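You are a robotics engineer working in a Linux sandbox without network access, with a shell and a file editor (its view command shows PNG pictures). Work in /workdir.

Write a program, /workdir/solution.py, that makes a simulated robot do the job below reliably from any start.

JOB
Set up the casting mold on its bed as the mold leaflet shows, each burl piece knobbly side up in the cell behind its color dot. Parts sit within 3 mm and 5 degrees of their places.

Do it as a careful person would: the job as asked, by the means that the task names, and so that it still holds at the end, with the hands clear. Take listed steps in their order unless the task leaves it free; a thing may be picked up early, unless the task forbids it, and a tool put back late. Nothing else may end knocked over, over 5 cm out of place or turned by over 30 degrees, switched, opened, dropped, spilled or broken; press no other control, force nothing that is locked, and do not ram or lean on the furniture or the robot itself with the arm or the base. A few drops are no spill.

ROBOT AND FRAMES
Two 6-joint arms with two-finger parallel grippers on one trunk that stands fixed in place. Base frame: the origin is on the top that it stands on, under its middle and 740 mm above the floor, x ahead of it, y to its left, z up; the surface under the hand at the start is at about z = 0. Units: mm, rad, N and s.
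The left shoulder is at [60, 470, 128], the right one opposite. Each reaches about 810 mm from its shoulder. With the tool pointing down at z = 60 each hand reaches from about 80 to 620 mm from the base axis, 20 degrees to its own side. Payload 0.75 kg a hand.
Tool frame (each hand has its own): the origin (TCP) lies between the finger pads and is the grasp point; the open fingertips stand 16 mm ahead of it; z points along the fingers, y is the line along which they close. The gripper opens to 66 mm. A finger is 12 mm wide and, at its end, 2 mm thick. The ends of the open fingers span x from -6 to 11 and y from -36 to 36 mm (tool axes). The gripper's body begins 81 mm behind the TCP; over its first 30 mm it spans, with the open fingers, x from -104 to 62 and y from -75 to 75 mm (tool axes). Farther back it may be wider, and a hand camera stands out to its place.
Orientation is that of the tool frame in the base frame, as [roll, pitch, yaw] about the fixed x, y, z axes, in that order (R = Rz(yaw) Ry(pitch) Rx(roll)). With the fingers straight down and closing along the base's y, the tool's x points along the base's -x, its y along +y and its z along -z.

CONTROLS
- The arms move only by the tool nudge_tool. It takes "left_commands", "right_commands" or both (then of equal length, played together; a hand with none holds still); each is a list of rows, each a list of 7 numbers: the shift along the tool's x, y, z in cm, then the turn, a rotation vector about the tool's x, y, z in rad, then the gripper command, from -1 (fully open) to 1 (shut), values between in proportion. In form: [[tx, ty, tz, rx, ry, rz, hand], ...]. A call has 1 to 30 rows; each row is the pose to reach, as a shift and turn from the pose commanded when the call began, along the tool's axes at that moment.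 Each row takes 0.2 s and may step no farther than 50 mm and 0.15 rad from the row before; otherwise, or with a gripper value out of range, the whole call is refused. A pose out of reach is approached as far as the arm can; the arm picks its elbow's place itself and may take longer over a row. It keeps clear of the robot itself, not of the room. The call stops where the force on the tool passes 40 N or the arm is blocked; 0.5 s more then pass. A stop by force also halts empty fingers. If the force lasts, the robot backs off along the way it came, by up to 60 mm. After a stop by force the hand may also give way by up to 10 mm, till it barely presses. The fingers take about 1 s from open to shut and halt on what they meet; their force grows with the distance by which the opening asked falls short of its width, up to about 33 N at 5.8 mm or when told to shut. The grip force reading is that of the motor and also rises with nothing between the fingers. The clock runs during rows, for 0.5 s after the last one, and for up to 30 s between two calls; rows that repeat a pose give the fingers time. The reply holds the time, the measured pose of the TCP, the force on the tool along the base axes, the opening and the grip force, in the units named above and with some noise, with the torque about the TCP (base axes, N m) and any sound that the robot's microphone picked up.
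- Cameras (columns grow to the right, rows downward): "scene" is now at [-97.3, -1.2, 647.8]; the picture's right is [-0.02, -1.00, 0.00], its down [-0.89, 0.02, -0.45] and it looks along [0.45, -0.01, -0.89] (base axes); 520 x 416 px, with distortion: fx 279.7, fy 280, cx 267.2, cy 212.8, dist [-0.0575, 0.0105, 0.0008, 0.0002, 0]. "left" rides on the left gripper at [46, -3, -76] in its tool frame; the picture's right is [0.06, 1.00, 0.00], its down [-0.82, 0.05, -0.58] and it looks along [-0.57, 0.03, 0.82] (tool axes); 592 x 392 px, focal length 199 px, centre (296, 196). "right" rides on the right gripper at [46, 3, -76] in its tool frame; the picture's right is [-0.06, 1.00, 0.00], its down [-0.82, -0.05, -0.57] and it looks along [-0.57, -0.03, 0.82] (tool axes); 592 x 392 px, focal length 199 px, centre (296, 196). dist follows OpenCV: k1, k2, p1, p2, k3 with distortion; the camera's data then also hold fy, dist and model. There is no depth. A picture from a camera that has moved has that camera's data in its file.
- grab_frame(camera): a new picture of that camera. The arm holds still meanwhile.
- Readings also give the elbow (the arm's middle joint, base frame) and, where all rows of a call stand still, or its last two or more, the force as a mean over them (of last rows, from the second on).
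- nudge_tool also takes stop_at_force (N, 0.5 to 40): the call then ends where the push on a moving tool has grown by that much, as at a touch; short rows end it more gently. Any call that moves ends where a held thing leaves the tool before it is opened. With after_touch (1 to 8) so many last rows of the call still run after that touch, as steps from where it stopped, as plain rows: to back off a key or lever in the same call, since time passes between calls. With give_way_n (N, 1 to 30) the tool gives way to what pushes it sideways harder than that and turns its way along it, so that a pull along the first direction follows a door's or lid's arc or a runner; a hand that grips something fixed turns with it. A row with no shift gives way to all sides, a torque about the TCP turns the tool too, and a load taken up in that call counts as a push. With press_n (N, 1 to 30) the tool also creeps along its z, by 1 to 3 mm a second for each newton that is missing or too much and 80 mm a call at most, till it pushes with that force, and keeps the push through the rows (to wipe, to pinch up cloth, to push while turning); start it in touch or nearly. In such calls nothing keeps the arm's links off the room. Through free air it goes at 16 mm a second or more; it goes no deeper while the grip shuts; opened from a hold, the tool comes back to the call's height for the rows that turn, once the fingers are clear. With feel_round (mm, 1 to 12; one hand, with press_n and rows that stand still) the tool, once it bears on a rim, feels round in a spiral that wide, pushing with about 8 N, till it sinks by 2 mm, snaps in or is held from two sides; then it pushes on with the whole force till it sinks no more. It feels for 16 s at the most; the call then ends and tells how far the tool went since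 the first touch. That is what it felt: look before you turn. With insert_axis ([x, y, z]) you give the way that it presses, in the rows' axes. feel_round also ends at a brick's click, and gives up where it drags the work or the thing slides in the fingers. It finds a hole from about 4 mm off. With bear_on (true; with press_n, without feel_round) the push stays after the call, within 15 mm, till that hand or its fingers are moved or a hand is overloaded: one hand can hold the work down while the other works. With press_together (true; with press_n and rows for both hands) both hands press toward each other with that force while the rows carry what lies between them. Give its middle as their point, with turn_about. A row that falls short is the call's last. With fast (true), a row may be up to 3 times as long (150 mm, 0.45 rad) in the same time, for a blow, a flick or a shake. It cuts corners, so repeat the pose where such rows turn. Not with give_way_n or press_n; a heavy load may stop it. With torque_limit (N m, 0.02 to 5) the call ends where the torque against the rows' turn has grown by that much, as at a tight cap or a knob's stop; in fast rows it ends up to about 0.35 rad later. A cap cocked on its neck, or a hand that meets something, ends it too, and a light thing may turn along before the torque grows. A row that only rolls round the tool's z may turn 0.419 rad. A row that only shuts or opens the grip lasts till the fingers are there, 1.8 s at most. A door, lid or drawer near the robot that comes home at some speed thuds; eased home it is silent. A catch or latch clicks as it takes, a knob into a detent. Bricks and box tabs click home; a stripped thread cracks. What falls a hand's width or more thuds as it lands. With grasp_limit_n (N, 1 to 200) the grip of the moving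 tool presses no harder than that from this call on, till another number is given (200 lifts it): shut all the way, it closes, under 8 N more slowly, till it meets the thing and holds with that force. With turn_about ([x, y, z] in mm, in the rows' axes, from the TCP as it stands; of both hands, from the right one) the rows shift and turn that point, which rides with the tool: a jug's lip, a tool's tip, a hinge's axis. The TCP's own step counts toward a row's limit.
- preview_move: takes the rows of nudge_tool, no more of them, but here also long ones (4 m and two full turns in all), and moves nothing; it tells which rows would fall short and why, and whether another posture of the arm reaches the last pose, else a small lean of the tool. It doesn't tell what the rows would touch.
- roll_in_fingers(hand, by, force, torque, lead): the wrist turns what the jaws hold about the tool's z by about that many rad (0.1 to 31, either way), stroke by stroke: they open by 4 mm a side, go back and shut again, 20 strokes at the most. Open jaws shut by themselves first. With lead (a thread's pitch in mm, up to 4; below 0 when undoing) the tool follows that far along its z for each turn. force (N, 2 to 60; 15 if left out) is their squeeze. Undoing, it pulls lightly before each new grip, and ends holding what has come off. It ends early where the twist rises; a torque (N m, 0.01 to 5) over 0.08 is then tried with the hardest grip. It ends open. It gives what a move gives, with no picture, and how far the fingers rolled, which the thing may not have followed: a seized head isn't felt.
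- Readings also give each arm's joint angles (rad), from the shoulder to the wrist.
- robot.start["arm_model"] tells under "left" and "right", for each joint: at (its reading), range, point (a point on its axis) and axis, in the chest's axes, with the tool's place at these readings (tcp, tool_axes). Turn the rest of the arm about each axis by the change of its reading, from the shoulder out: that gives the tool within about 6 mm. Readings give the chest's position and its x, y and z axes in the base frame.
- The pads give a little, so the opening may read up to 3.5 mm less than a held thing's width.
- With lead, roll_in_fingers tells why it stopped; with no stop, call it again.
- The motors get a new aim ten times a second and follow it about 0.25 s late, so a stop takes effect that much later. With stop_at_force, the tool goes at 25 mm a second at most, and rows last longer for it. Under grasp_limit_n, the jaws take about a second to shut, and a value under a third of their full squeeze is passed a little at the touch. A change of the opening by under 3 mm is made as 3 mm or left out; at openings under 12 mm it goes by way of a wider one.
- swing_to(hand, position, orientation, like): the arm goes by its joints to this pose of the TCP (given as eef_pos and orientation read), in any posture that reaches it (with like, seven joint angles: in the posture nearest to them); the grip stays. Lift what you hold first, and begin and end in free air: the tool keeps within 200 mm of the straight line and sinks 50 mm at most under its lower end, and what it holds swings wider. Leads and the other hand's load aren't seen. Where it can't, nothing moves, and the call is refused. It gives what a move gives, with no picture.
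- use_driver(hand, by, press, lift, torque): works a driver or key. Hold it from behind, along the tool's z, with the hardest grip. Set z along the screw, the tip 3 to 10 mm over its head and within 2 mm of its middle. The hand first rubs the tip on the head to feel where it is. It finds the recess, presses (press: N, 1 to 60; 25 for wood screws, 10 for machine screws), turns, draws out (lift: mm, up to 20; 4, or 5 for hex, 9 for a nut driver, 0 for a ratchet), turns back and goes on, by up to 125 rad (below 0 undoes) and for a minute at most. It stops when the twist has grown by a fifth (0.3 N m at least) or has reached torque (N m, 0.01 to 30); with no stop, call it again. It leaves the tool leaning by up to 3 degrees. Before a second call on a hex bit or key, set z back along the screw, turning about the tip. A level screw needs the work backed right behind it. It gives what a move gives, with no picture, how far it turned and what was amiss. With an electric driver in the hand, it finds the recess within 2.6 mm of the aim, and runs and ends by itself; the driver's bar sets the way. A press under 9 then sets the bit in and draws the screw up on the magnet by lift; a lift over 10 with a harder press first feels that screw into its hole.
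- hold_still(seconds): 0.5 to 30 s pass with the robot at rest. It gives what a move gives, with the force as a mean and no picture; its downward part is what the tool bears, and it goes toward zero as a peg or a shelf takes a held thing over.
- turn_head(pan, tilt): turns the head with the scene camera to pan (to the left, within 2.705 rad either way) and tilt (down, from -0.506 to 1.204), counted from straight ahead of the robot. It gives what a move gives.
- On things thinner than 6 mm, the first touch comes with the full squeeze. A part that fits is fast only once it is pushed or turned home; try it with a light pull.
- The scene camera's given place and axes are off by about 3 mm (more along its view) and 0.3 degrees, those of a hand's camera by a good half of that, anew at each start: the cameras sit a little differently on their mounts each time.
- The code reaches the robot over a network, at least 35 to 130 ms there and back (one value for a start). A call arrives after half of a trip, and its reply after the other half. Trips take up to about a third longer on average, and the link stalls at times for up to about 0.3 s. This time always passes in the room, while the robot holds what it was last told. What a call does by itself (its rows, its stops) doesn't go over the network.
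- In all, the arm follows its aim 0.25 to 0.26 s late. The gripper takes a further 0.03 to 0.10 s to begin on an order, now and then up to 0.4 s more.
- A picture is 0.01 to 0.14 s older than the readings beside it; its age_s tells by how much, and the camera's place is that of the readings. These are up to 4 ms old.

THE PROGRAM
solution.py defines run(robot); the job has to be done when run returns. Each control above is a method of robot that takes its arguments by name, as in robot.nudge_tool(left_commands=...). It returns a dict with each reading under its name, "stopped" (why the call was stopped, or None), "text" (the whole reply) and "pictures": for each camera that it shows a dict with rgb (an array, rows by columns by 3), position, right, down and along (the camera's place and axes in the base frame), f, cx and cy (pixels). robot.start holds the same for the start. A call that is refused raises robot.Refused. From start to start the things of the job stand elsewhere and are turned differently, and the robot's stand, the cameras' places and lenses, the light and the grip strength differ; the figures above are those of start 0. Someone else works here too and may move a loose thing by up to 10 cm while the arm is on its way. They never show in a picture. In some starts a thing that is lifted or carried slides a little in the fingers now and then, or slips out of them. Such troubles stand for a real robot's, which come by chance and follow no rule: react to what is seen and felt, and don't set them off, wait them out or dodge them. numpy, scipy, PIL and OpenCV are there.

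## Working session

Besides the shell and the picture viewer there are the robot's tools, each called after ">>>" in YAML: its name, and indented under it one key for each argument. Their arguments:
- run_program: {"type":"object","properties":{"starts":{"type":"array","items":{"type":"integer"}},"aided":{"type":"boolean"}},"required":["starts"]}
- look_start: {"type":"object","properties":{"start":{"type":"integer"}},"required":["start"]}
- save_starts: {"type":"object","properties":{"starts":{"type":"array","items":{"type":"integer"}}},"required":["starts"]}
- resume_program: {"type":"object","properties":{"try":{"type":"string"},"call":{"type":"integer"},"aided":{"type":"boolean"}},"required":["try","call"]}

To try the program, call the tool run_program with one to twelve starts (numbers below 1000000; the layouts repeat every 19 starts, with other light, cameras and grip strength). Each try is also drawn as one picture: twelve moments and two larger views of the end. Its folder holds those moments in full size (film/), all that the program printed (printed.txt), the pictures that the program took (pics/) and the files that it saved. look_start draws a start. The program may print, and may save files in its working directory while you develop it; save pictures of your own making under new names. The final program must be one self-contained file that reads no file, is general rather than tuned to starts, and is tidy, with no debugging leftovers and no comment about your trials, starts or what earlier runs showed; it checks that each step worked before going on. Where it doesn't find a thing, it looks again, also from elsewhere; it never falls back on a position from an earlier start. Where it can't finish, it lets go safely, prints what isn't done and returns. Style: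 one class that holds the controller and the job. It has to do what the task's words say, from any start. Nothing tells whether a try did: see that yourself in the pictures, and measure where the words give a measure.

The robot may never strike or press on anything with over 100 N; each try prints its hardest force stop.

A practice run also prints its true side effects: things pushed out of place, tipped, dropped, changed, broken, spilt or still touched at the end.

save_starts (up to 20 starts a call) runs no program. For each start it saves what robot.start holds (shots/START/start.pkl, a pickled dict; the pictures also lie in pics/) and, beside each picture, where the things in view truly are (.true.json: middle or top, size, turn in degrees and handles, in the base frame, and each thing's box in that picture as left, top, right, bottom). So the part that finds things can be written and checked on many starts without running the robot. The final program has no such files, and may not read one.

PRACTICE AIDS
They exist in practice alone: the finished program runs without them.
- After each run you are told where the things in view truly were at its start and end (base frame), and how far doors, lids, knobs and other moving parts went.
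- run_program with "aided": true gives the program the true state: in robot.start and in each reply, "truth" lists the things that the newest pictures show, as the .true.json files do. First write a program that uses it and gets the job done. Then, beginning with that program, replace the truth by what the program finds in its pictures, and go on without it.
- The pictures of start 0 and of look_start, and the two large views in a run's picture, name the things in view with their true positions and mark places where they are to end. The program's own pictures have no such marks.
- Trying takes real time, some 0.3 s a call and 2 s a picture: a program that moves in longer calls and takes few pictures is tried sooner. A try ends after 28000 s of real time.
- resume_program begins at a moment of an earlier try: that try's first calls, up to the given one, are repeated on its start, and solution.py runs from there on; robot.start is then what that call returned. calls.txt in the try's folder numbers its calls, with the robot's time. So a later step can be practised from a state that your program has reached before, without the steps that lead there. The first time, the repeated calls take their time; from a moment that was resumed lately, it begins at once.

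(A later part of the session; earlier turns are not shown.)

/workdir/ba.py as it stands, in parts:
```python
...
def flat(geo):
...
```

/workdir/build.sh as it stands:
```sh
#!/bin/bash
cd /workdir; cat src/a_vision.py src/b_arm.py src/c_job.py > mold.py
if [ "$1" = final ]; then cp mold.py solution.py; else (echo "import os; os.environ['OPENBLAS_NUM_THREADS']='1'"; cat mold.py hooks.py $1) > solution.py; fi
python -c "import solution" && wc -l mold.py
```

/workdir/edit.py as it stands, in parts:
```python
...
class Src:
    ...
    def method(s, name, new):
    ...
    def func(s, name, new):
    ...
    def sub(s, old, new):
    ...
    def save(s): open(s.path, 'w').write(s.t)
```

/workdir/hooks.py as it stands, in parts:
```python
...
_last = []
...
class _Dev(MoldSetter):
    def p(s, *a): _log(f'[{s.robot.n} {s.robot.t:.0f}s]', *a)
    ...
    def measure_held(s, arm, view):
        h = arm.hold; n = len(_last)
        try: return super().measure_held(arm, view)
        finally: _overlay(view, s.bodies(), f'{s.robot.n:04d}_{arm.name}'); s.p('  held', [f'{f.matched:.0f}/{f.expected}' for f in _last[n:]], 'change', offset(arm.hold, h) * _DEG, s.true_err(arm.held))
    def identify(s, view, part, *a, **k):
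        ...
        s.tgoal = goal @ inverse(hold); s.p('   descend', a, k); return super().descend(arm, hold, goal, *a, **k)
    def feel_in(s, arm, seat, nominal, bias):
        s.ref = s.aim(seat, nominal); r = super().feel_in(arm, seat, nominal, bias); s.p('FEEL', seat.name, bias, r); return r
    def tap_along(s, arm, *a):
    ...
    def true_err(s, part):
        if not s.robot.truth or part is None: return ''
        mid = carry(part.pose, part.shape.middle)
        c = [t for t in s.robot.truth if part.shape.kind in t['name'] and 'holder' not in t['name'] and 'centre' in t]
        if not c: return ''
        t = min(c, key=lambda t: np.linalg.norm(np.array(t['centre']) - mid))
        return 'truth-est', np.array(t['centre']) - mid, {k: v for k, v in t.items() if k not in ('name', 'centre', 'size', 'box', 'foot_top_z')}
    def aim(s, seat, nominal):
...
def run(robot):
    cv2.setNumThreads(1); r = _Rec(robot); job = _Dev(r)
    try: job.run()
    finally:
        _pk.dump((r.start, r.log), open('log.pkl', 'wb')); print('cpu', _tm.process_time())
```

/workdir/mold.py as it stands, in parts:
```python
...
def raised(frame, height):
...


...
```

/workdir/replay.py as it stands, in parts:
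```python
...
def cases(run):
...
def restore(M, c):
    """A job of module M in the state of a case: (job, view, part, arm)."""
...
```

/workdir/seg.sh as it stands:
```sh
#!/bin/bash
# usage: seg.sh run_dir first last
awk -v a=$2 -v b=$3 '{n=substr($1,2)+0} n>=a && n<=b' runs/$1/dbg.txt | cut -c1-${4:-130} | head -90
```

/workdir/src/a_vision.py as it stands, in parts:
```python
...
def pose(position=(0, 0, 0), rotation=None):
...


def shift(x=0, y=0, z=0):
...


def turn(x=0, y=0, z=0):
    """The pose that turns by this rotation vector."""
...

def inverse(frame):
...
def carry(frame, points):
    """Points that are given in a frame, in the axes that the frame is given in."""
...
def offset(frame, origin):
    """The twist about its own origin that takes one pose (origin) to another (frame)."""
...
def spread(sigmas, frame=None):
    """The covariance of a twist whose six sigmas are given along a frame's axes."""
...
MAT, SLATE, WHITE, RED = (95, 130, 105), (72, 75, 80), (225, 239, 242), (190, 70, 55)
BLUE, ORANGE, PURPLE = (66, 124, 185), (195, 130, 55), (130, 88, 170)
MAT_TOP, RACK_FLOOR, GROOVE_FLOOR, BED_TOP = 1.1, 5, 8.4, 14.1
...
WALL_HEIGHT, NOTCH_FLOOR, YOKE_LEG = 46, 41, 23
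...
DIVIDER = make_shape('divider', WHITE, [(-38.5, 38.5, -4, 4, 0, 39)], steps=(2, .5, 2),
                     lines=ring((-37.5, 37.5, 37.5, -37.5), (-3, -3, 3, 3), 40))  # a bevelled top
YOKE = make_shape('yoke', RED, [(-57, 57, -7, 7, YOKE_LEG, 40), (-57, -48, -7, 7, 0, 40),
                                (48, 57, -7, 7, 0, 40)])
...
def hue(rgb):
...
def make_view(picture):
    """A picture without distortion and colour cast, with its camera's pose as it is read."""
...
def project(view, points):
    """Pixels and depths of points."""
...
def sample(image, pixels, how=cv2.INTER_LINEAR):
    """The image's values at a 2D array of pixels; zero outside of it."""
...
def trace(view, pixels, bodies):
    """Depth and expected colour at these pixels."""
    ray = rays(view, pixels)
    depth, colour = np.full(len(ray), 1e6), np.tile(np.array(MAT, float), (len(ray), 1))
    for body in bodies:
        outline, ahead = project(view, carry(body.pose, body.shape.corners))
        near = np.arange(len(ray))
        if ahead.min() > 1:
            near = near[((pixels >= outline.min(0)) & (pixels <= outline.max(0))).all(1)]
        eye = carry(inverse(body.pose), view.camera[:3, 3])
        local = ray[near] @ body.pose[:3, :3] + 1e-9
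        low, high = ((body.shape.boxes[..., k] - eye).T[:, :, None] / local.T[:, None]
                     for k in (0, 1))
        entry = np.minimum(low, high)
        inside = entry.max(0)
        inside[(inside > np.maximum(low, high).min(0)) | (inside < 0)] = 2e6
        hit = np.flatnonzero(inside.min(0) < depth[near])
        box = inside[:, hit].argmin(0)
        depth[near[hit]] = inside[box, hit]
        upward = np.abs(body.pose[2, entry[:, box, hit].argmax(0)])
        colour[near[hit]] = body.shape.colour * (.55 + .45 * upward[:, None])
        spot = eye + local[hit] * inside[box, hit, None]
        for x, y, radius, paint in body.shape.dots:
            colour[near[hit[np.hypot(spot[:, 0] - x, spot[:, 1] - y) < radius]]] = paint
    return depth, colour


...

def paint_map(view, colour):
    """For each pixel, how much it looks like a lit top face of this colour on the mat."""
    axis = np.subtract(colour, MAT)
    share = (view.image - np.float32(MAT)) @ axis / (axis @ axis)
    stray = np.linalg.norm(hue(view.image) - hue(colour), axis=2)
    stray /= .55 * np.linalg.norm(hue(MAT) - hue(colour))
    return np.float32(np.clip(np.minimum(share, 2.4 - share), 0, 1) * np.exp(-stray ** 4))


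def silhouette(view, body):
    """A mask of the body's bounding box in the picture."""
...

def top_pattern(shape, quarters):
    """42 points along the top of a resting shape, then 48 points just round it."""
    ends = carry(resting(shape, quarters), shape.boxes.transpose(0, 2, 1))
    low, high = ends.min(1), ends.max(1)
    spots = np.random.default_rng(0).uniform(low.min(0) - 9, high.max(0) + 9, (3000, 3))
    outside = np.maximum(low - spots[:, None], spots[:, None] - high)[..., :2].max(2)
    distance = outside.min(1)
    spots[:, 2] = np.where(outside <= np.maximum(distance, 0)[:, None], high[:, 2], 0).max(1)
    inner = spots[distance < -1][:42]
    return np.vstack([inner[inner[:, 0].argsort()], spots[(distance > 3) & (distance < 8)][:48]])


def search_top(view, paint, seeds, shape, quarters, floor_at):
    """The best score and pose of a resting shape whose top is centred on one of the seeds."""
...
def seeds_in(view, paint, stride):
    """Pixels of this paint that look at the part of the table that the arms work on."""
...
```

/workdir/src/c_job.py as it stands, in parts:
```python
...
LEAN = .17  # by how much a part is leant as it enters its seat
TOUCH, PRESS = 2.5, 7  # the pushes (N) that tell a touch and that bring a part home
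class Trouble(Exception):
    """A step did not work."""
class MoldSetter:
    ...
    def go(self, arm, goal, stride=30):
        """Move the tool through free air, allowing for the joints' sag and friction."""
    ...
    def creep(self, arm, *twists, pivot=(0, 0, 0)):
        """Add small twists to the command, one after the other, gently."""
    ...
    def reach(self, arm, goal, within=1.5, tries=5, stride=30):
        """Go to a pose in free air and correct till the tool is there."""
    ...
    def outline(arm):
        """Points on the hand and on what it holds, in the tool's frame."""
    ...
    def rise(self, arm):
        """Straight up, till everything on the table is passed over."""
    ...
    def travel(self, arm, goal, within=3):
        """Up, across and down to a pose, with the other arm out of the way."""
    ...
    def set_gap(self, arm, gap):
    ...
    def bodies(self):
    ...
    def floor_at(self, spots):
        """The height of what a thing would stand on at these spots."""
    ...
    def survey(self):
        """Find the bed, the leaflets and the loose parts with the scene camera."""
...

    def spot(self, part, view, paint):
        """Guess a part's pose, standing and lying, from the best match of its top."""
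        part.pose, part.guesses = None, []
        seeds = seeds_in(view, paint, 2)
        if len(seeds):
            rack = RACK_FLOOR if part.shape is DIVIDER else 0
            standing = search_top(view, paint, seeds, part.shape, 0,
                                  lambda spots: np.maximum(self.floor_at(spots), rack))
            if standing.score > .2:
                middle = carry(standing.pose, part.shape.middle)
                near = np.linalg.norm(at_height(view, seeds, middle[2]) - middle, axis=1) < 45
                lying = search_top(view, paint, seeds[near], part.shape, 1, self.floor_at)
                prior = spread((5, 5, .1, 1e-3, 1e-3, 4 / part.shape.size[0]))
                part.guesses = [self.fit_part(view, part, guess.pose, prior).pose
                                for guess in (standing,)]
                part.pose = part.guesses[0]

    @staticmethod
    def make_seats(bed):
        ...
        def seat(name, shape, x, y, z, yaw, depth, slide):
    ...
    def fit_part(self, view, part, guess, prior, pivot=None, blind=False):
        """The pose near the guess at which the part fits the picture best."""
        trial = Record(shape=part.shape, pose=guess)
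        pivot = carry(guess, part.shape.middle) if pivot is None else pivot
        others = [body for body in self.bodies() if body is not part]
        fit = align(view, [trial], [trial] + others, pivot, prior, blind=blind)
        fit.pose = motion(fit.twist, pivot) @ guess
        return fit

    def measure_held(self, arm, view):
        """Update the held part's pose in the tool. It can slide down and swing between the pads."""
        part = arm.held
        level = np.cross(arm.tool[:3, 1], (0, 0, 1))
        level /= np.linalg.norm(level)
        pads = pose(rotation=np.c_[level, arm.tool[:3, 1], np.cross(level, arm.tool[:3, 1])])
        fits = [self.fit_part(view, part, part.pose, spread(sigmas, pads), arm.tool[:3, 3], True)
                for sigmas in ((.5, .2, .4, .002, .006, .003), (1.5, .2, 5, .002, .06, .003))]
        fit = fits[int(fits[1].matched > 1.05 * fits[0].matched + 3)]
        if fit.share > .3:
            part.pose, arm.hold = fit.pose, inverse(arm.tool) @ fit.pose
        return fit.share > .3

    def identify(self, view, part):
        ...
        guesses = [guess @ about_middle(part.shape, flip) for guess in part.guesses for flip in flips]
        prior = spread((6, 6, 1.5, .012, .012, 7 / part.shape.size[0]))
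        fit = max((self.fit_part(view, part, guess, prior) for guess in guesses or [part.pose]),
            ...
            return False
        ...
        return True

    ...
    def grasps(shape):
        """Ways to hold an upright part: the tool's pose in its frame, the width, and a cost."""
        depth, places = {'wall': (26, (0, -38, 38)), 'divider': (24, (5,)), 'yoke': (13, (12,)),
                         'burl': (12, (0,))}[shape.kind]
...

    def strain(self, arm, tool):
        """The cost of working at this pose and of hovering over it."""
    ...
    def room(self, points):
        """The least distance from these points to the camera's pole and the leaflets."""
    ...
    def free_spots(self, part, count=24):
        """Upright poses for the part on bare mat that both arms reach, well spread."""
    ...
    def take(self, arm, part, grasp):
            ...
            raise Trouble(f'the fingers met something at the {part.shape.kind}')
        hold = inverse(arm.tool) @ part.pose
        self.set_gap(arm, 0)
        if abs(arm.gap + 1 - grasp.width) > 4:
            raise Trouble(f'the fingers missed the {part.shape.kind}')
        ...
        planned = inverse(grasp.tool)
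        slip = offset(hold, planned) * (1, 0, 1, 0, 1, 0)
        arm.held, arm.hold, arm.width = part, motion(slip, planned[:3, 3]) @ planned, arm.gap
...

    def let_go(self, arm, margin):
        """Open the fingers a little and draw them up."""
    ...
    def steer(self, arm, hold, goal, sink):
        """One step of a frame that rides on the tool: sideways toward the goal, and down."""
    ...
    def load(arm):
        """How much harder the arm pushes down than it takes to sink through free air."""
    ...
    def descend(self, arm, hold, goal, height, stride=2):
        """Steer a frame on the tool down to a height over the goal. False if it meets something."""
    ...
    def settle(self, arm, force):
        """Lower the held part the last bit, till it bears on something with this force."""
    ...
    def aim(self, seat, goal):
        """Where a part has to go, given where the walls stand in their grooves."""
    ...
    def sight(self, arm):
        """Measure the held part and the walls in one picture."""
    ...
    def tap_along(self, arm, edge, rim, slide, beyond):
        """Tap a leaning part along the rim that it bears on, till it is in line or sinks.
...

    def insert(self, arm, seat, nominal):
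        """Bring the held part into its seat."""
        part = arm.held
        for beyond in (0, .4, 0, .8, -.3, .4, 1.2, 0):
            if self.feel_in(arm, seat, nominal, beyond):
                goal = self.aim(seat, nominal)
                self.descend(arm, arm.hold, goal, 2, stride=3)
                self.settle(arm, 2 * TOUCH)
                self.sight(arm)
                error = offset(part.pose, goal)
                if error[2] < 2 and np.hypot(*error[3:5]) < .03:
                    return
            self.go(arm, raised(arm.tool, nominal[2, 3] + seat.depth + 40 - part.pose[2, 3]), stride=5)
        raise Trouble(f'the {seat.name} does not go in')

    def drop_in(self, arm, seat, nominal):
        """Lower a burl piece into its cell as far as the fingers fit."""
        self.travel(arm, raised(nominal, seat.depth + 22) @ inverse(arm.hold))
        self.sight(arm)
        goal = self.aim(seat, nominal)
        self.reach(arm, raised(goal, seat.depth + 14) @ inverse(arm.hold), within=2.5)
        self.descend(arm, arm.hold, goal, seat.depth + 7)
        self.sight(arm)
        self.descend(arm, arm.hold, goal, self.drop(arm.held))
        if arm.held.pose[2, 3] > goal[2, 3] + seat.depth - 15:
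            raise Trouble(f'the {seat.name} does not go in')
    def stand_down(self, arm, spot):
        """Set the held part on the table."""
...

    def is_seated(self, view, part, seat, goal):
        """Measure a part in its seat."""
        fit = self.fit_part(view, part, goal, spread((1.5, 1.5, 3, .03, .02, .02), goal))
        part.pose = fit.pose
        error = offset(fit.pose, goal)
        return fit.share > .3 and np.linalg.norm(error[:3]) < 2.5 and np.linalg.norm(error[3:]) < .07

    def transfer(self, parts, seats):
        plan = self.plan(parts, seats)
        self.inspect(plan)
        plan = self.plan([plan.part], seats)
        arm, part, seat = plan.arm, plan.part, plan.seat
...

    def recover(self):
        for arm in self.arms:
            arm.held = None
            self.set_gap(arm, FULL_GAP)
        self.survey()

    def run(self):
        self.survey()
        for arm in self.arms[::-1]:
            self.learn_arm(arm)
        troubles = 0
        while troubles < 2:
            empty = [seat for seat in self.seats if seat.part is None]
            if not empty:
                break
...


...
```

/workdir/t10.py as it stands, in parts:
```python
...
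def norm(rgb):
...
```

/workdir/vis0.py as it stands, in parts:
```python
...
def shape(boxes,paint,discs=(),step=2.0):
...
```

```bash
cd /workdir && ./seg.sh 015_start4 284 302 | tail -22; grep -n "ident divider" runs/015_start4/dbg.txt | cut -c1-150
```

```text
[284 431s]   cal right False 6/47 [ 0.92 -0.17  0.15  0.01 -0.09 -0.03]
[284 431s]   ident divider True ['106/112'] [ 0.33 -2.15 -0.33 -0.02  0.24  0.47] z 4.7 up [ 0.24  0.02 57.3 ]
[284 431s] plan divider [ 101. -151.] right divider 3 cost 8 lean 0 w 8.0 0.1s
[289 441s]   cal right True 285/392 [-0.05 -0.43  0.17 -0.06 -0.05  0.16]
[289 441s]   ident divider True ['98/112'] [ 3.03  0.56 -4.03  0.02 -0.36 -0.07] z 0.6 up [-0.11  0.   57.3 ]
[291 444s]    descend (0,) {'stride': 4}
[292 445s]     creep -0.4 0.4 -4.0 0.0 0.0 0.0 -> 0.3 -0.6 32.8 0.1 0.2 0.1 load 0.5
[293 447s]     creep 0.0 0.4 -4.0 0.0 0.0 0.0 -> 0.5 -0.1 28.6 -0.1 0.3 0.1 load 0.2
[294 448s]     creep -0.4 0.0 -4.0 0.0 0.0 0.0 -> 0.5 1.0 25.3 0.1 0.1 0.1 load 0.8
[295 450s]     creep -0.4 -0.7 -4.0 0.0 0.0 0.0 -> 0.6 1.0 21.5 0.1 0.3 0.2 load 1.0
[296 451s]     creep -0.4 -0.7 -4.0 0.0 0.0 -0.1 -> 0.5 -0.7 17.8 0.1 0.2 -0.1 load 1.0
[297 453s]     creep -0.3 0.5 -4.0 0.0 0.0 0.0 -> -0.8 -0.1 13.8 0.1 0.2 -0.1 load -0.2
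[298 454s]     creep 0.5 0.0 -4.0 0.0 0.0 0.0 -> -0.6 -0.6 9.7 0.0 0.2 0.0 load 0.3
[299 456s]     creep 0.4 0.5 -4.0 0.0 0.0 0.0 -> -0.6 0.3 5.0 0.2 0.2 -0.0 load 0.8
[300 458s]     creep 0.4 0.0 -4.0 0.0 0.0 0.0 -> 0.2 -0.6 2.0 0.1 0.2 -0.1 load -1.0
[301 459s]     creep 0.0 0.4 -2.0 0.0 0.0 0.0 -> 0.4 -0.7 -0.6 -0.1 0.2 -0.0 load -0.2
[302 460s] RECOVER Trouble('the fingers missed the divider')
128:[163 259s]   ident divider True ['177/187'] [-1.1  -0.27  0.04 -0.12  0.17 -0.65] z 5.0 up [ 0.17  0.12 57.3 ]
131:[165 261s]   ident divider True ['103/112'] [-0.59  0.22  0.14  0.03 -0.16  0.13] z 5.2 up [ 0.01  0.09 57.3 ]
248:[284 431s]   ident divider True ['106/112'] [ 0.33 -2.15 -0.33 -0.02  0.24  0.47] z 4.7 up [ 0.24  0.02 57.3 ]
251:[289 441s]   ident divider True ['98/112'] [ 3.03  0.56 -4.03  0.02 -0.36 -0.07] z 0.6 up [-0.11  0.   57.3 ]
267:[310 482s]   ident divider True ['104/112'] [ 0.34 -0.52 -0.22 -0.01  0.31  0.42] z 4.8 up [ 0.31  0.02 57.3 ]
270:[315 492s]   ident divider True ['98/112'] [-0.94  0.65 -0.07  0.02 -0.17 -0.19] z 4.7 up [ 0.15  0.   57.3 ]
377:[421 647s]   ident divider True ['99/110'] [-1.69 -1.39 -0.1   0.03 -0.07 -0.13] z 4.9 up [-0.07 -0.03 57.3 ]
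380:[423 648s]   ident divider True ['91/110'] [ 0.01  0.03 -0.1   0.02  0.03  0.01] z 4.8 up [-0.04 -0.04 57.3 ]
449:[497 762s]   ident divider True ['94/156'] [-8.93 -9.62 -1.42 -0.1   0.14 -0.15] z 3.6 up [ 0.14  0.1  57.3 ]
452:[501 765s]   ident divider True ['95/108'] [12.29  0.65  0.66  0.04 -0.29  0.47] z 4.2 up [-0.15  0.07 57.3 ]
```

```bash
cd /workdir && cat > e2.py <<'E'
from edit import Src
s = Src('src/a_vision.py')
s.func('paint_map', '''
def hue_map(view, colour):
    """For each pixel, how much it has this colour's hue."""
    stray = np.linalg.norm(hue(view.image) - hue(colour), axis=2)
    return np.float32(np.exp(-(stray / (.55 * np.linalg.norm(hue(MAT) - hue(colour)))) ** 4))


def paint_map(view, colour):
    """For each pixel, how much it looks like a lit top face of this colour on the mat."""
    axis = np.subtract(colour, MAT)
    share = (view.image - np.float32(MAT)) @ axis / (axis @ axis)
    return np.float32(np.clip(np.minimum(share, 2.4 - share), 0, 1) * hue_map(view, colour))


def without_grain(view, colour):
    """The view with everything of this hue painted flat."""
    cover = cv2.medianBlur(hue_map(view, colour), 3)[..., None]
    return Record(**{**vars(view), 'image': view.image + cover * np.float32(colour - view.image)})
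''')
s.sub("""        colour[near[hit]] = body.shape.colour * (.55 + .45 * upward[:, None])
""", """        shade = 0 if body.shape.kind == 'burl' else .45
        colour[near[hit]] = body.shape.colour * (1 - shade + shade * upward[:, None])
""")
s.save()
s = Src('src/c_job.py')
s.sub("""        trial = Record(shape=part.shape, pose=guess)
""", """        trial = Record(shape=part.shape, pose=guess)
        if part.shape.kind == 'burl':
            view = without_grain(view, part.shape.colour)
""")
s.save()
E
python e2.py && ./build.sh && python t23.py burl 015_start4 && python t23.py wall 015_start4 010_start4 | cut -c1-150 | head -24; cat > t24.py <<'E'
import sys, numpy as np, cv2
import mold as M, replay
np.set_printoptions(precision=1, suppress=True, linewidth=200)
D = np.array([1,1,1,57.3,57.3,57.3]); ims=[]
for c in replay.cases('015_start4'):
    job, view, part, arm = replay.restore(M, c)
    if part.shape.kind != 'burl': continue
    g = c.get('seat', part.pose)
    f = job.fit_part(view, part, g, M.spread((3,3,.3,.002,.002,.05)))
    print(c['what'], c['n'], '%.0f/%d'%(f.matched,f.expected), f.twist*D)
    ims.append(M.without_grain(view, part.shape.colour).image[40:260,186:406,::-1].clip(0,255).astype(np.uint8))
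cv2.imwrite('tmp/z1.png', np.hstack(ims))
E
python t24.py
```

```text
1255 mold.py
015 646 6 67,68/138  0.3 -0.0 -0.0 | 24,69/138 -0.1  1.3  0.8 | 59,56/138 -1.3  4.8  1.0 | 59,67/138 -0.2  1.4  0.8
015 651 6 70,68/138  0.4  0.1 -0.1 | 26,70/138 -0.3  1.6  1.2 | 25,62/138  0.4  1.5 -1.1 | 59,68/138  0.7  0.8 -0.7
015 61 1 169,170/180  1.0 -0.1 -0.2 | 96,169/180  1.0 -0.2 -0.3 | 109,170/180  1.0 -0.2 -0.3 | 123,170/180  1.0 -0.2 -0.3
015 67 1 174,174/180  0.9 -0.1 -0.1 | 90,174/180  1.0 -0.1 -0.2 | 82,162/177  1.6  0.5 -1.1 | 144,174/180  1.0 -0.1 -0.2
015 94 1 172,172/181  0.9 -0.2  0.0 | 116,172/181  0.9 -0.2  0.0 | 104,172/181  0.9 -0.2  0.0 | 65,172/181  0.9 -0.2  0.0
015 126 0 123,124/144 -0.4 -0.3  0.3 | 72,124/144 -0.5 -0.3  0.4 | 55,124/144 -0.4 -0.3  0.4 | 59,124/144 -0.4 -0.3  0.4
015 131 0 130,130/144 -0.4 -0.2  0.3 | 73,130/144 -0.4 -0.3  0.3 | 63,130/144 -0.4 -0.3  0.3 | 60,130/144 -0.4 -0.3  0.3
015 153 0 127,127/144 -0.2  0.0  0.1 | 66,127/144 -0.2  0.0  0.1 | 56,127/144 -0.2  0.0  0.1 | 62,127/144 -0.2  0.0  0.1
010 55 1 145,159/170 -0.3 -1.9 -0.5 | 97,161/172 -0.3 -1.8 -0.4 | 87,159/170 -0.3 -1.9 -0.4 | 84,161/173 -0.3 -1.9 -0.4
010 58 1 148,164/171 -0.7 -1.5 -0.2 | 91,164/171 -0.7 -1.5 -0.2 | 71,133/172  2.8 -1.6 -3.1 | 85,164/172 -0.6 -1.5 -0.2
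010 60 1 149,163/171 -0.6 -1.6 -0.3 | 88,163/171 -0.6 -1.6 -0.3 | 70,133/172  3.0 -1.6 -2.9 | 91,162/175  0.1 -1.7 -0.1
010 75 1 135,162/170 -0.5 -1.6 -0.6 | 90,162/170 -0.5 -1.6 -0.6 | 70,163/174 -0.1 -1.8 -0.6 | 95,162/170 -0.5 -1.6 -0.6
010 94 1 148,161/170 -0.4 -1.6 -0.5 | 83,161/174 -0.0 -1.7 -0.5 | 76,129/172  3.2 -1.6 -3.4 | 83,148/173  1.8 -2.0 -1.7
010 109 1 151,161/171 -0.5 -1.7 -0.3 | 91,160/170 -0.5 -1.7 -0.3 | 87,162/171 -0.6 -1.7 -0.3 | 90,149/173  2.0 -2.2 -1.6
010 118 1 147,160/171 -0.5 -1.7 -0.3 | 82,159/177  0.4 -1.9 -0.1 | 85,160/175  0.2 -1.9 -0.1 | 81,161/175  0.0 -1.8 -0.2
010 147 1 151,164/172 -0.8 -1.6  0.0 | 87,158/181  0.6 -1.8  0.4 | 72,155/173  0.5 -1.3 -0.9 | 77,153/173  0.6 -1.1 -0.7
010 169 1 150,164/172 -0.7 -1.6 -0.1 | 82,164/172 -0.8 -1.6 -0.1 | 85,164/172 -0.8 -1.6 -0.1 | 74,164/172 -0.8 -1.6 -0.1
010 184 1 150,163/172 -0.7 -1.6 -0.1 | 65,152/176  0.6 -1.2 -0.9 | 92,163/172 -0.7 -1.6 -0.1 | 90,164/175 -0.6 -1.6 -0.0
010 221 1 102,115/192  0.8  3.5  0.5 | 93,114/192  0.9  3.4  0.5 | 91,121/205  2.6  3.4  1.0 | 80,114/192  0.8  3.4  0.5
010 224 1 93,116/192  0.2  4.0  0.8 | 103,107/187 -1.8  5.4  3.2 | 69,113/188  0.7  8.2  3.1 | 77,122/209  2.2  3.8  1.3
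010 230 1 97,109/187  0.4  8.2  2.9 | 95,113/185 -2.0  3.5  1.5 | 89,111/189  1.1  8.2  3.2 | 92,118/197 -0.6  3.2  1.8
010 241 1 91,113/187 -0.8  8.4  4.1 | 103,119/192  0.4  3.6  0.7 | 76,116/191 -0.1  3.9  0.8 | 96,119/191 -0.2  3.7  0.6
010 265 1 88,127/183 -0.0  2.2 -0.4 | 109,129/185  0.2  2.2 -0.5 | 84,136/210  4.2  2.3 -0.7 | 78,129/184  0.1  2.2 -0.6
010 286 1 124,118/193 -0.2  1.1  0.2 | 111,119/190 -1.4  3.6  2.5 | 90,129/185  0.5  2.1 -0.4 | 92,102/179 -3.2  8.7  3.7
010 307 1 112,130/193 -0.9  2.2  1.6 | 107,109/189 -2.4  6.7  4.5 | 74,134/198 -0.5  2.2  1.7 | 70,105/188 -0.1  7.2  4.4
010 330 1 89,105/184 -1.1  6.1  6.3 | 84,121/221 -0.4  3.6  4.5 | 83,117/218 -2.0  3.9  4.3 | 53,97/189  0.9  7.8  4.5
id 627 69/82 [ 2.3 -2.   0.  -0.  -0.   0.2]
id 632 59/82 [-1.2  0.4  0.4  0.  -0.   3.1]
held 646 49/80 [-0.3 -0.3 -0.3  0.   0.   0.1]
held 651 48/85 [-0.1 -0.4 -0.1  0.   0.  -0.9]
seat 680 15/46 [ 0.   1.7  0.  -0.  -0.   2.2]
```

View /workdir/tmp/z1.png

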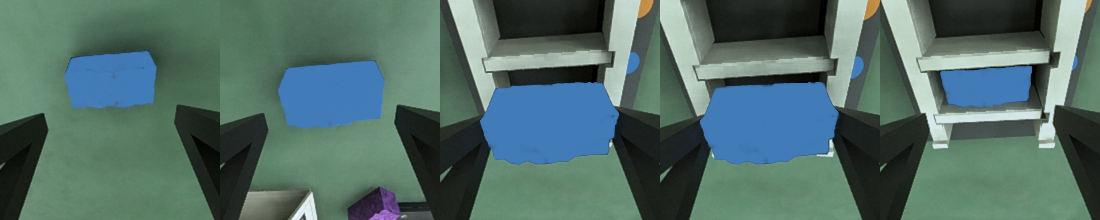

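```bash
cd /workdir && cat > e3.py <<'E'
from edit import Src
s = Src('src/a_vision.py')
s.sub("BLUE, ORANGE, PURPLE = (66, 124, 185), (195, 130, 55), (130, 88, 170)", "BLUE, ORANGE, PURPLE, WOOD = (66, 124, 185), (195, 130, 55), (130, 88, 170), (180, 150, 95)")
s.sub('''def top_pattern(''', '''def hue_share(view, body, bodies):
    """How much of what should be seen of a body has the body's hue."""
    pixels = np.argwhere(silhouette(view, body) * view.clear > .5)[::5, ::-1]
    others = [other for other in bodies if other is not body]
    column, row = pixels[trace(view, pixels, [body])[0] < trace(view, pixels, others)[0]].T
    return hue_map(view, body.shape.colour)[row, column].sum() / (len(row) + 5)


def top_pattern(''')
s.save()
s = Src('src/c_job.py')
s.method('spot', '''
    def spot(self, part, view, paint):
        """Guess a part's pose, standing and lying, from the best match of its top."""
        part.pose, part.guesses = None, []
        seeds = seeds_in(view, paint, 2)
        wood = cv2.blur(hue_map(view, WOOD), (13, 13)) * (part.shape is DIVIDER)

        def floor(spots):
            return np.maximum(self.floor_at(spots),
                              RACK_FLOOR * (sample(wood, project(view, spots)[0][None])[0] > .15))
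        if len(seeds):
            standing = search_top(view, paint, seeds, part.shape, 0, floor)
            if standing.score > .2:
                prior = spread((5, 5, .01, 1e-4, 1e-4, 4 / part.shape.size[0]))
                part.guesses = [self.fit_part(view, part, guess.pose, prior).pose
                                for guess in (standing,)]
                part.pose = part.guesses[0]
''')
s.sub("""        fits = [self.fit_part(view, part, part.pose, spread(sigmas, pads), arm.tool[:3, 3], True)
""", """        fits = [self.fit_part(view, part, part.pose, spread(sigmas, pads), arm.tool[:3, 3],
                              blind=part.shape is DIVIDER)
""")
s.sub("fits[1].matched > 1.05 * fits[0].matched + 3", "fits[1].matched > 1.08 * fits[0].matched + 3")
s.sub("spread((6, 6, 1.5, .012, .012, 7 / part.shape.size[0]))", "spread((6, 6, .2, .003, .003, 7 / part.shape.size[0]))")
s.sub("'divider': (24, (5,))", "'divider': (21, (5,))")
s.sub("""        hold = inverse(arm.tool) @ part.pose
        self.set_gap(arm, 0)
""", """        self.set_gap(arm, 0)
""")
s.sub("slip = offset(hold, planned)", "slip = offset(inverse(arm.tool) @ part.pose, planned)")
s.method('feel_in', '''
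    def feel_in(self, arm, seat, nominal, beyond, aside):
        """Lean the held part so that a lower edge dips into its seat; line it up and right it."""
        leg = YOKE_LEG if seat.shape is YOKE else 0
        slide = (seat.slide @ nominal[:3, :2]).round()
        lean = np.array([-LEAN * slide[1], 2 * slide[0] / seat.shape.size[0], 0])

        def edge():
            return arm.hold @ shift(z=leg)

        def rim():
            return raised(self.aim(seat, nominal), seat.depth + leg) @ shift(aside * (not slide[0]))

        def entry():
            return rim() @ shift(*-1.8 * slide) @ turn(*lean)
        self.travel(arm, raised(entry(), leg + 30) @ inverse(edge()))
        self.sight(arm)
        self.reach(arm, raised(entry(), leg + 22) @ inverse(edge()), within=2.5)
        self.descend(arm, edge(), entry(), leg + 12)
        if not self.sight(arm) or not self.descend(arm, edge(), entry(), 1.5, stride=1.5):
            return False
        self.tap_along(arm, edge(), rim(), slide, beyond)
        for share in (.6, .3, 0, 0):
            self.steer(arm, edge(), rim() @ shift(*.3 * slide) @ turn(*share * lean),
                       np.clip((PRESS - self.load(arm)) / 3, 0, 1.8))
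        if offset(rim(), arm.tool @ edge())[2] < 3.5:
            self.settle(arm, PRESS)
        return offset(rim(), arm.tool @ edge())[2] > 3
''')
s.method('insert', '''
    def insert(self, arm, seat, nominal):
        """Bring the held part into its seat."""
        part = arm.held
        for beyond, aside in ((0, 0), (.4, 0), (0, .9), (0, -.9), (.8, 0), (-.3, 0), (.4, 1.5), (.4, -1.5)):
            if self.feel_in(arm, seat, nominal, beyond, aside):
                for _ in range(3):
                    goal = self.aim(seat, nominal)
                    self.descend(arm, arm.hold, goal, 2, stride=3)
                    self.settle(arm, 2 * TOUCH)
                    if offset(part.pose, goal)[2] < 1.7:
                        return
                    self.creep(arm, (0, 0, self.load(arm) / 3 + 1, 0, 0, 0))
                    self.sight(arm)
            self.withdraw(arm, nominal[2, 3] + seat.depth + 4 + YOKE_LEG * (part.shape is YOKE))
        raise Trouble(f'the {seat.name} does not go in')

    def withdraw(self, arm, height):
        """Draw the held part straight up till its foot is at this height, without side pressure."""
        track = arm.held.pose
        for _ in range(25):
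            if arm.held.pose[2, 3] < height:
                self.steer(arm, arm.hold, track, -3)
        self.go(arm, raised(arm.tool, 30), stride=8)
''')
s.method('is_seated', '''
    def is_seated(self, view, part, seat, goal):
        """Measure a part in its seat."""
        if part.shape.kind == 'burl':
            part.pose = goal
            return hue_share(view, part, self.bodies()) > .6
        fit = self.fit_part(view, part, goal, spread((1.5, 1.5, 3, .03, .02, .02), goal))
        part.pose = fit.pose
        error = offset(fit.pose, goal)
        return fit.share > .3 and np.linalg.norm(error[:3]) < 2.5 and np.linalg.norm(error[3:]) < .07
''')
s.method('recover', '''
    def recover(self):
        """Stand what is still held on the table, and look the table over anew."""
        for arm in self.arms:
            if arm.held and arm.gap > arm.width - 4:
                self.rise(arm)
                spots = [spot for spot in self.free_spots(arm.held, 60)
                         if self.room(carry(spot @ inverse(arm.hold), self.outline(arm))) > 20]
                self.stand_down(arm, min(spots, key=lambda spot: self.strain(arm, spot @ inverse(arm.hold))))
                self.let_go(arm, 14)
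            arm.held = None
            self.set_gap(arm, max(arm.gap, 20))
        self.survey()
''')
s.sub("while troubles < 2:", "while troubles < 4:")
s.save()
s = Src('hooks.py')
s.sub("""    def feel_in(s, arm, seat, nominal, bias):
        s.ref = s.aim(seat, nominal); r = super().feel_in(arm, seat, nominal, bias); s.p('FEEL', seat.name, bias, r); return r""",
"""    def feel_in(s, arm, seat, nominal, *a):
        s.ref = s.aim(seat, nominal); r = super().feel_in(arm, seat, nominal, *a); s.p('FEEL', seat.name, a, r); return r
    def withdraw(s, *a): s.p('WITHDRAW'); super().withdraw(*a)
    def take(s, *a):
        super().take(*a); s.ref = None""")
s.sub("s.p('  held', [f'{f.matched:.0f}/{f.expected}' for f in _last[n:]], 'change', offset(arm.hold, h) * _DEG, s.true_err(arm.held))",
      "ch = offset(arm.hold, h) * _DEG; s.p('  held' if np.abs(ch).max() < 2 else '  SLID', arm.held.shape.kind, [f'{f.matched:.0f}/{f.expected}' for f in _last[n:]], 'change', ch[::2].round(1), s.true_err(arm.held))")
s.sub("return 'truth-est', np.array(t['centre']) - mid, {k: v for k, v in t.items() if k not in ('name', 'centre', 'size', 'box', 'foot_top_z')}",
      "return 'truth-est %s tilt %s (%.0f)' % ((np.array(t['centre']) - mid).round(1), t.get('tilt'), np.degrees(np.arccos(min(part.pose[2, 2], 1))))")
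s.sub("""        _pk.dump((r.start, r.log), open('log.pkl', 'wb')); print('cpu', _tm.process_time())""",
"""        _pk.dump((r.start, r.log), open('log.pkl', 'wb')); print('cpu %.0f calls %d' % (_tm.process_time(), r.n))""")
s.save()
E
python e3.py && ./build.sh && python - <<'E'
import pickle, numpy as np, mold as M, cv2
for s in (0,4,7,11,13):
    st=pickle.load(open(f'/workdir/shots/{s}/start.pkl','rb')); v=M.make_view(st['pictures']['scene'])
    import json
    T=json.load(open(f'/workdir/shots/{s}/pics/000_scene.true.json'))['things']
    D=[t for t in T if 'mold divider' in t['name']]
    w=cv2.blur(M.hue_map(v,M.WOOD),(13,13))
    P=np.array([t['centre'][:2]+[53] for t in D],float)
    c=np.array([(D[0]['centre'][k]+D[1]['centre'][k])/2 for k in range(2)]+[5.])
    u=M.project(v,c)[0].round().astype(int)
    print(s, M.sample(w,M.project(v,P)[0][None]).round(2), v.image[u[1],u[0]].round())
E
df -h /workdir | tail -1; du -sh runs/015_start4
```

```text
1282 mold.py
0 [[0.33 0.35 0.35 0.01]] [221. 231. 224.]
4 [[0.38 0.33 0.28 0.08]] [129. 115.  77.]
7 [[0.23 0.19 0.17 0.01]] [106. 100.  66.]
11 [[0.37 0.36 0.31 0.02]] [174. 174. 154.]
13 [[0.43 0.45 0.45 0.01]] [128. 118.  83.]
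/dev/vda        252G  3.0G   79G   4% /
87M	runs/015_start4
```

```bash
cd /workdir && python - <<'E'
from edit import Src
s = Src('src/c_job.py')
s.sub("""            return np.maximum(self.floor_at(spots),
                              RACK_FLOOR * (sample(wood, project(view, spots)[0][None])[0] > .15))""",
"""            racked = sample(wood, project(view, spots * (1, 1, 0))[0][None])[0] > .1
            return np.maximum(self.floor_at(spots), RACK_FLOOR * racked)""")
s.sub("(13, 13)) * (part", "(17, 17)) * (part")
s.save()
s = Src('src/a_vision.py'); s.sub("(180, 150, 95)", "(165, 143, 95)"); s.save()
E
./build.sh && python - <<'E'
import pickle, numpy as np, mold as M, cv2, json
for s in range(19):
    st=pickle.load(open(f'/workdir/shots/{s}/start.pkl','rb')); v=M.make_view(st['pictures']['scene'])
    T=json.load(open(f'/workdir/shots/{s}/pics/000_scene.true.json'))['things']
    D=[t for t in T if 'mold divider' in t['name']]
    w=cv2.blur(M.hue_map(v,M.WOOD),(17,17))
    P=np.array([t['centre'][:2]+[0] for t in D],float)
    print(s, M.sample(w,M.project(v,P)[0][None]).round(2)[0], end='; ')
E
```

```text
1282 mold.py
0 [0.48 0.53 0.49 0.44]; 1 [0.52 0.59 0.52 0.48]; 2 [0.63 0.69 0.65 0.49]; 3 [0.57 0.64 0.56 0.42]; 4 [0.53 0.63 0.63 0.64]; 5 [0.61 0.57 0.49 0.43]; 6 [0.44 0.5  0.43 0.39]; 7 [0.64 0.63 0.57 0.43]; 8 [0.48 0.6  0.6  0.53]; 9 [0.53 0.6  0.58 0.52]; 10 [0.55 0.64 0.63 0.6 ]; 11 [0.47 0.52 0.46 0.39]; 12 [0.48 0.52 0.48 0.42]; 13 [0.5  0.55 0.53 0.51]; 14 [0.51 0.49 0.43 0.38]; 15 [0.53 0.67 0.62 0.6 ]; 16 [0.61 0.67 0.65 0.48]; 17 [0.41 0.5  0.45 0.42]; 18 [0.57 0.61 0.57 0.52]; 
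```

```bash
cd /workdir && sed -i 's/\[None\])\[0\] > .1$/[None])[0] > .2/' src/c_job.py && ./build.sh
```

```text
1282 mold.py
```

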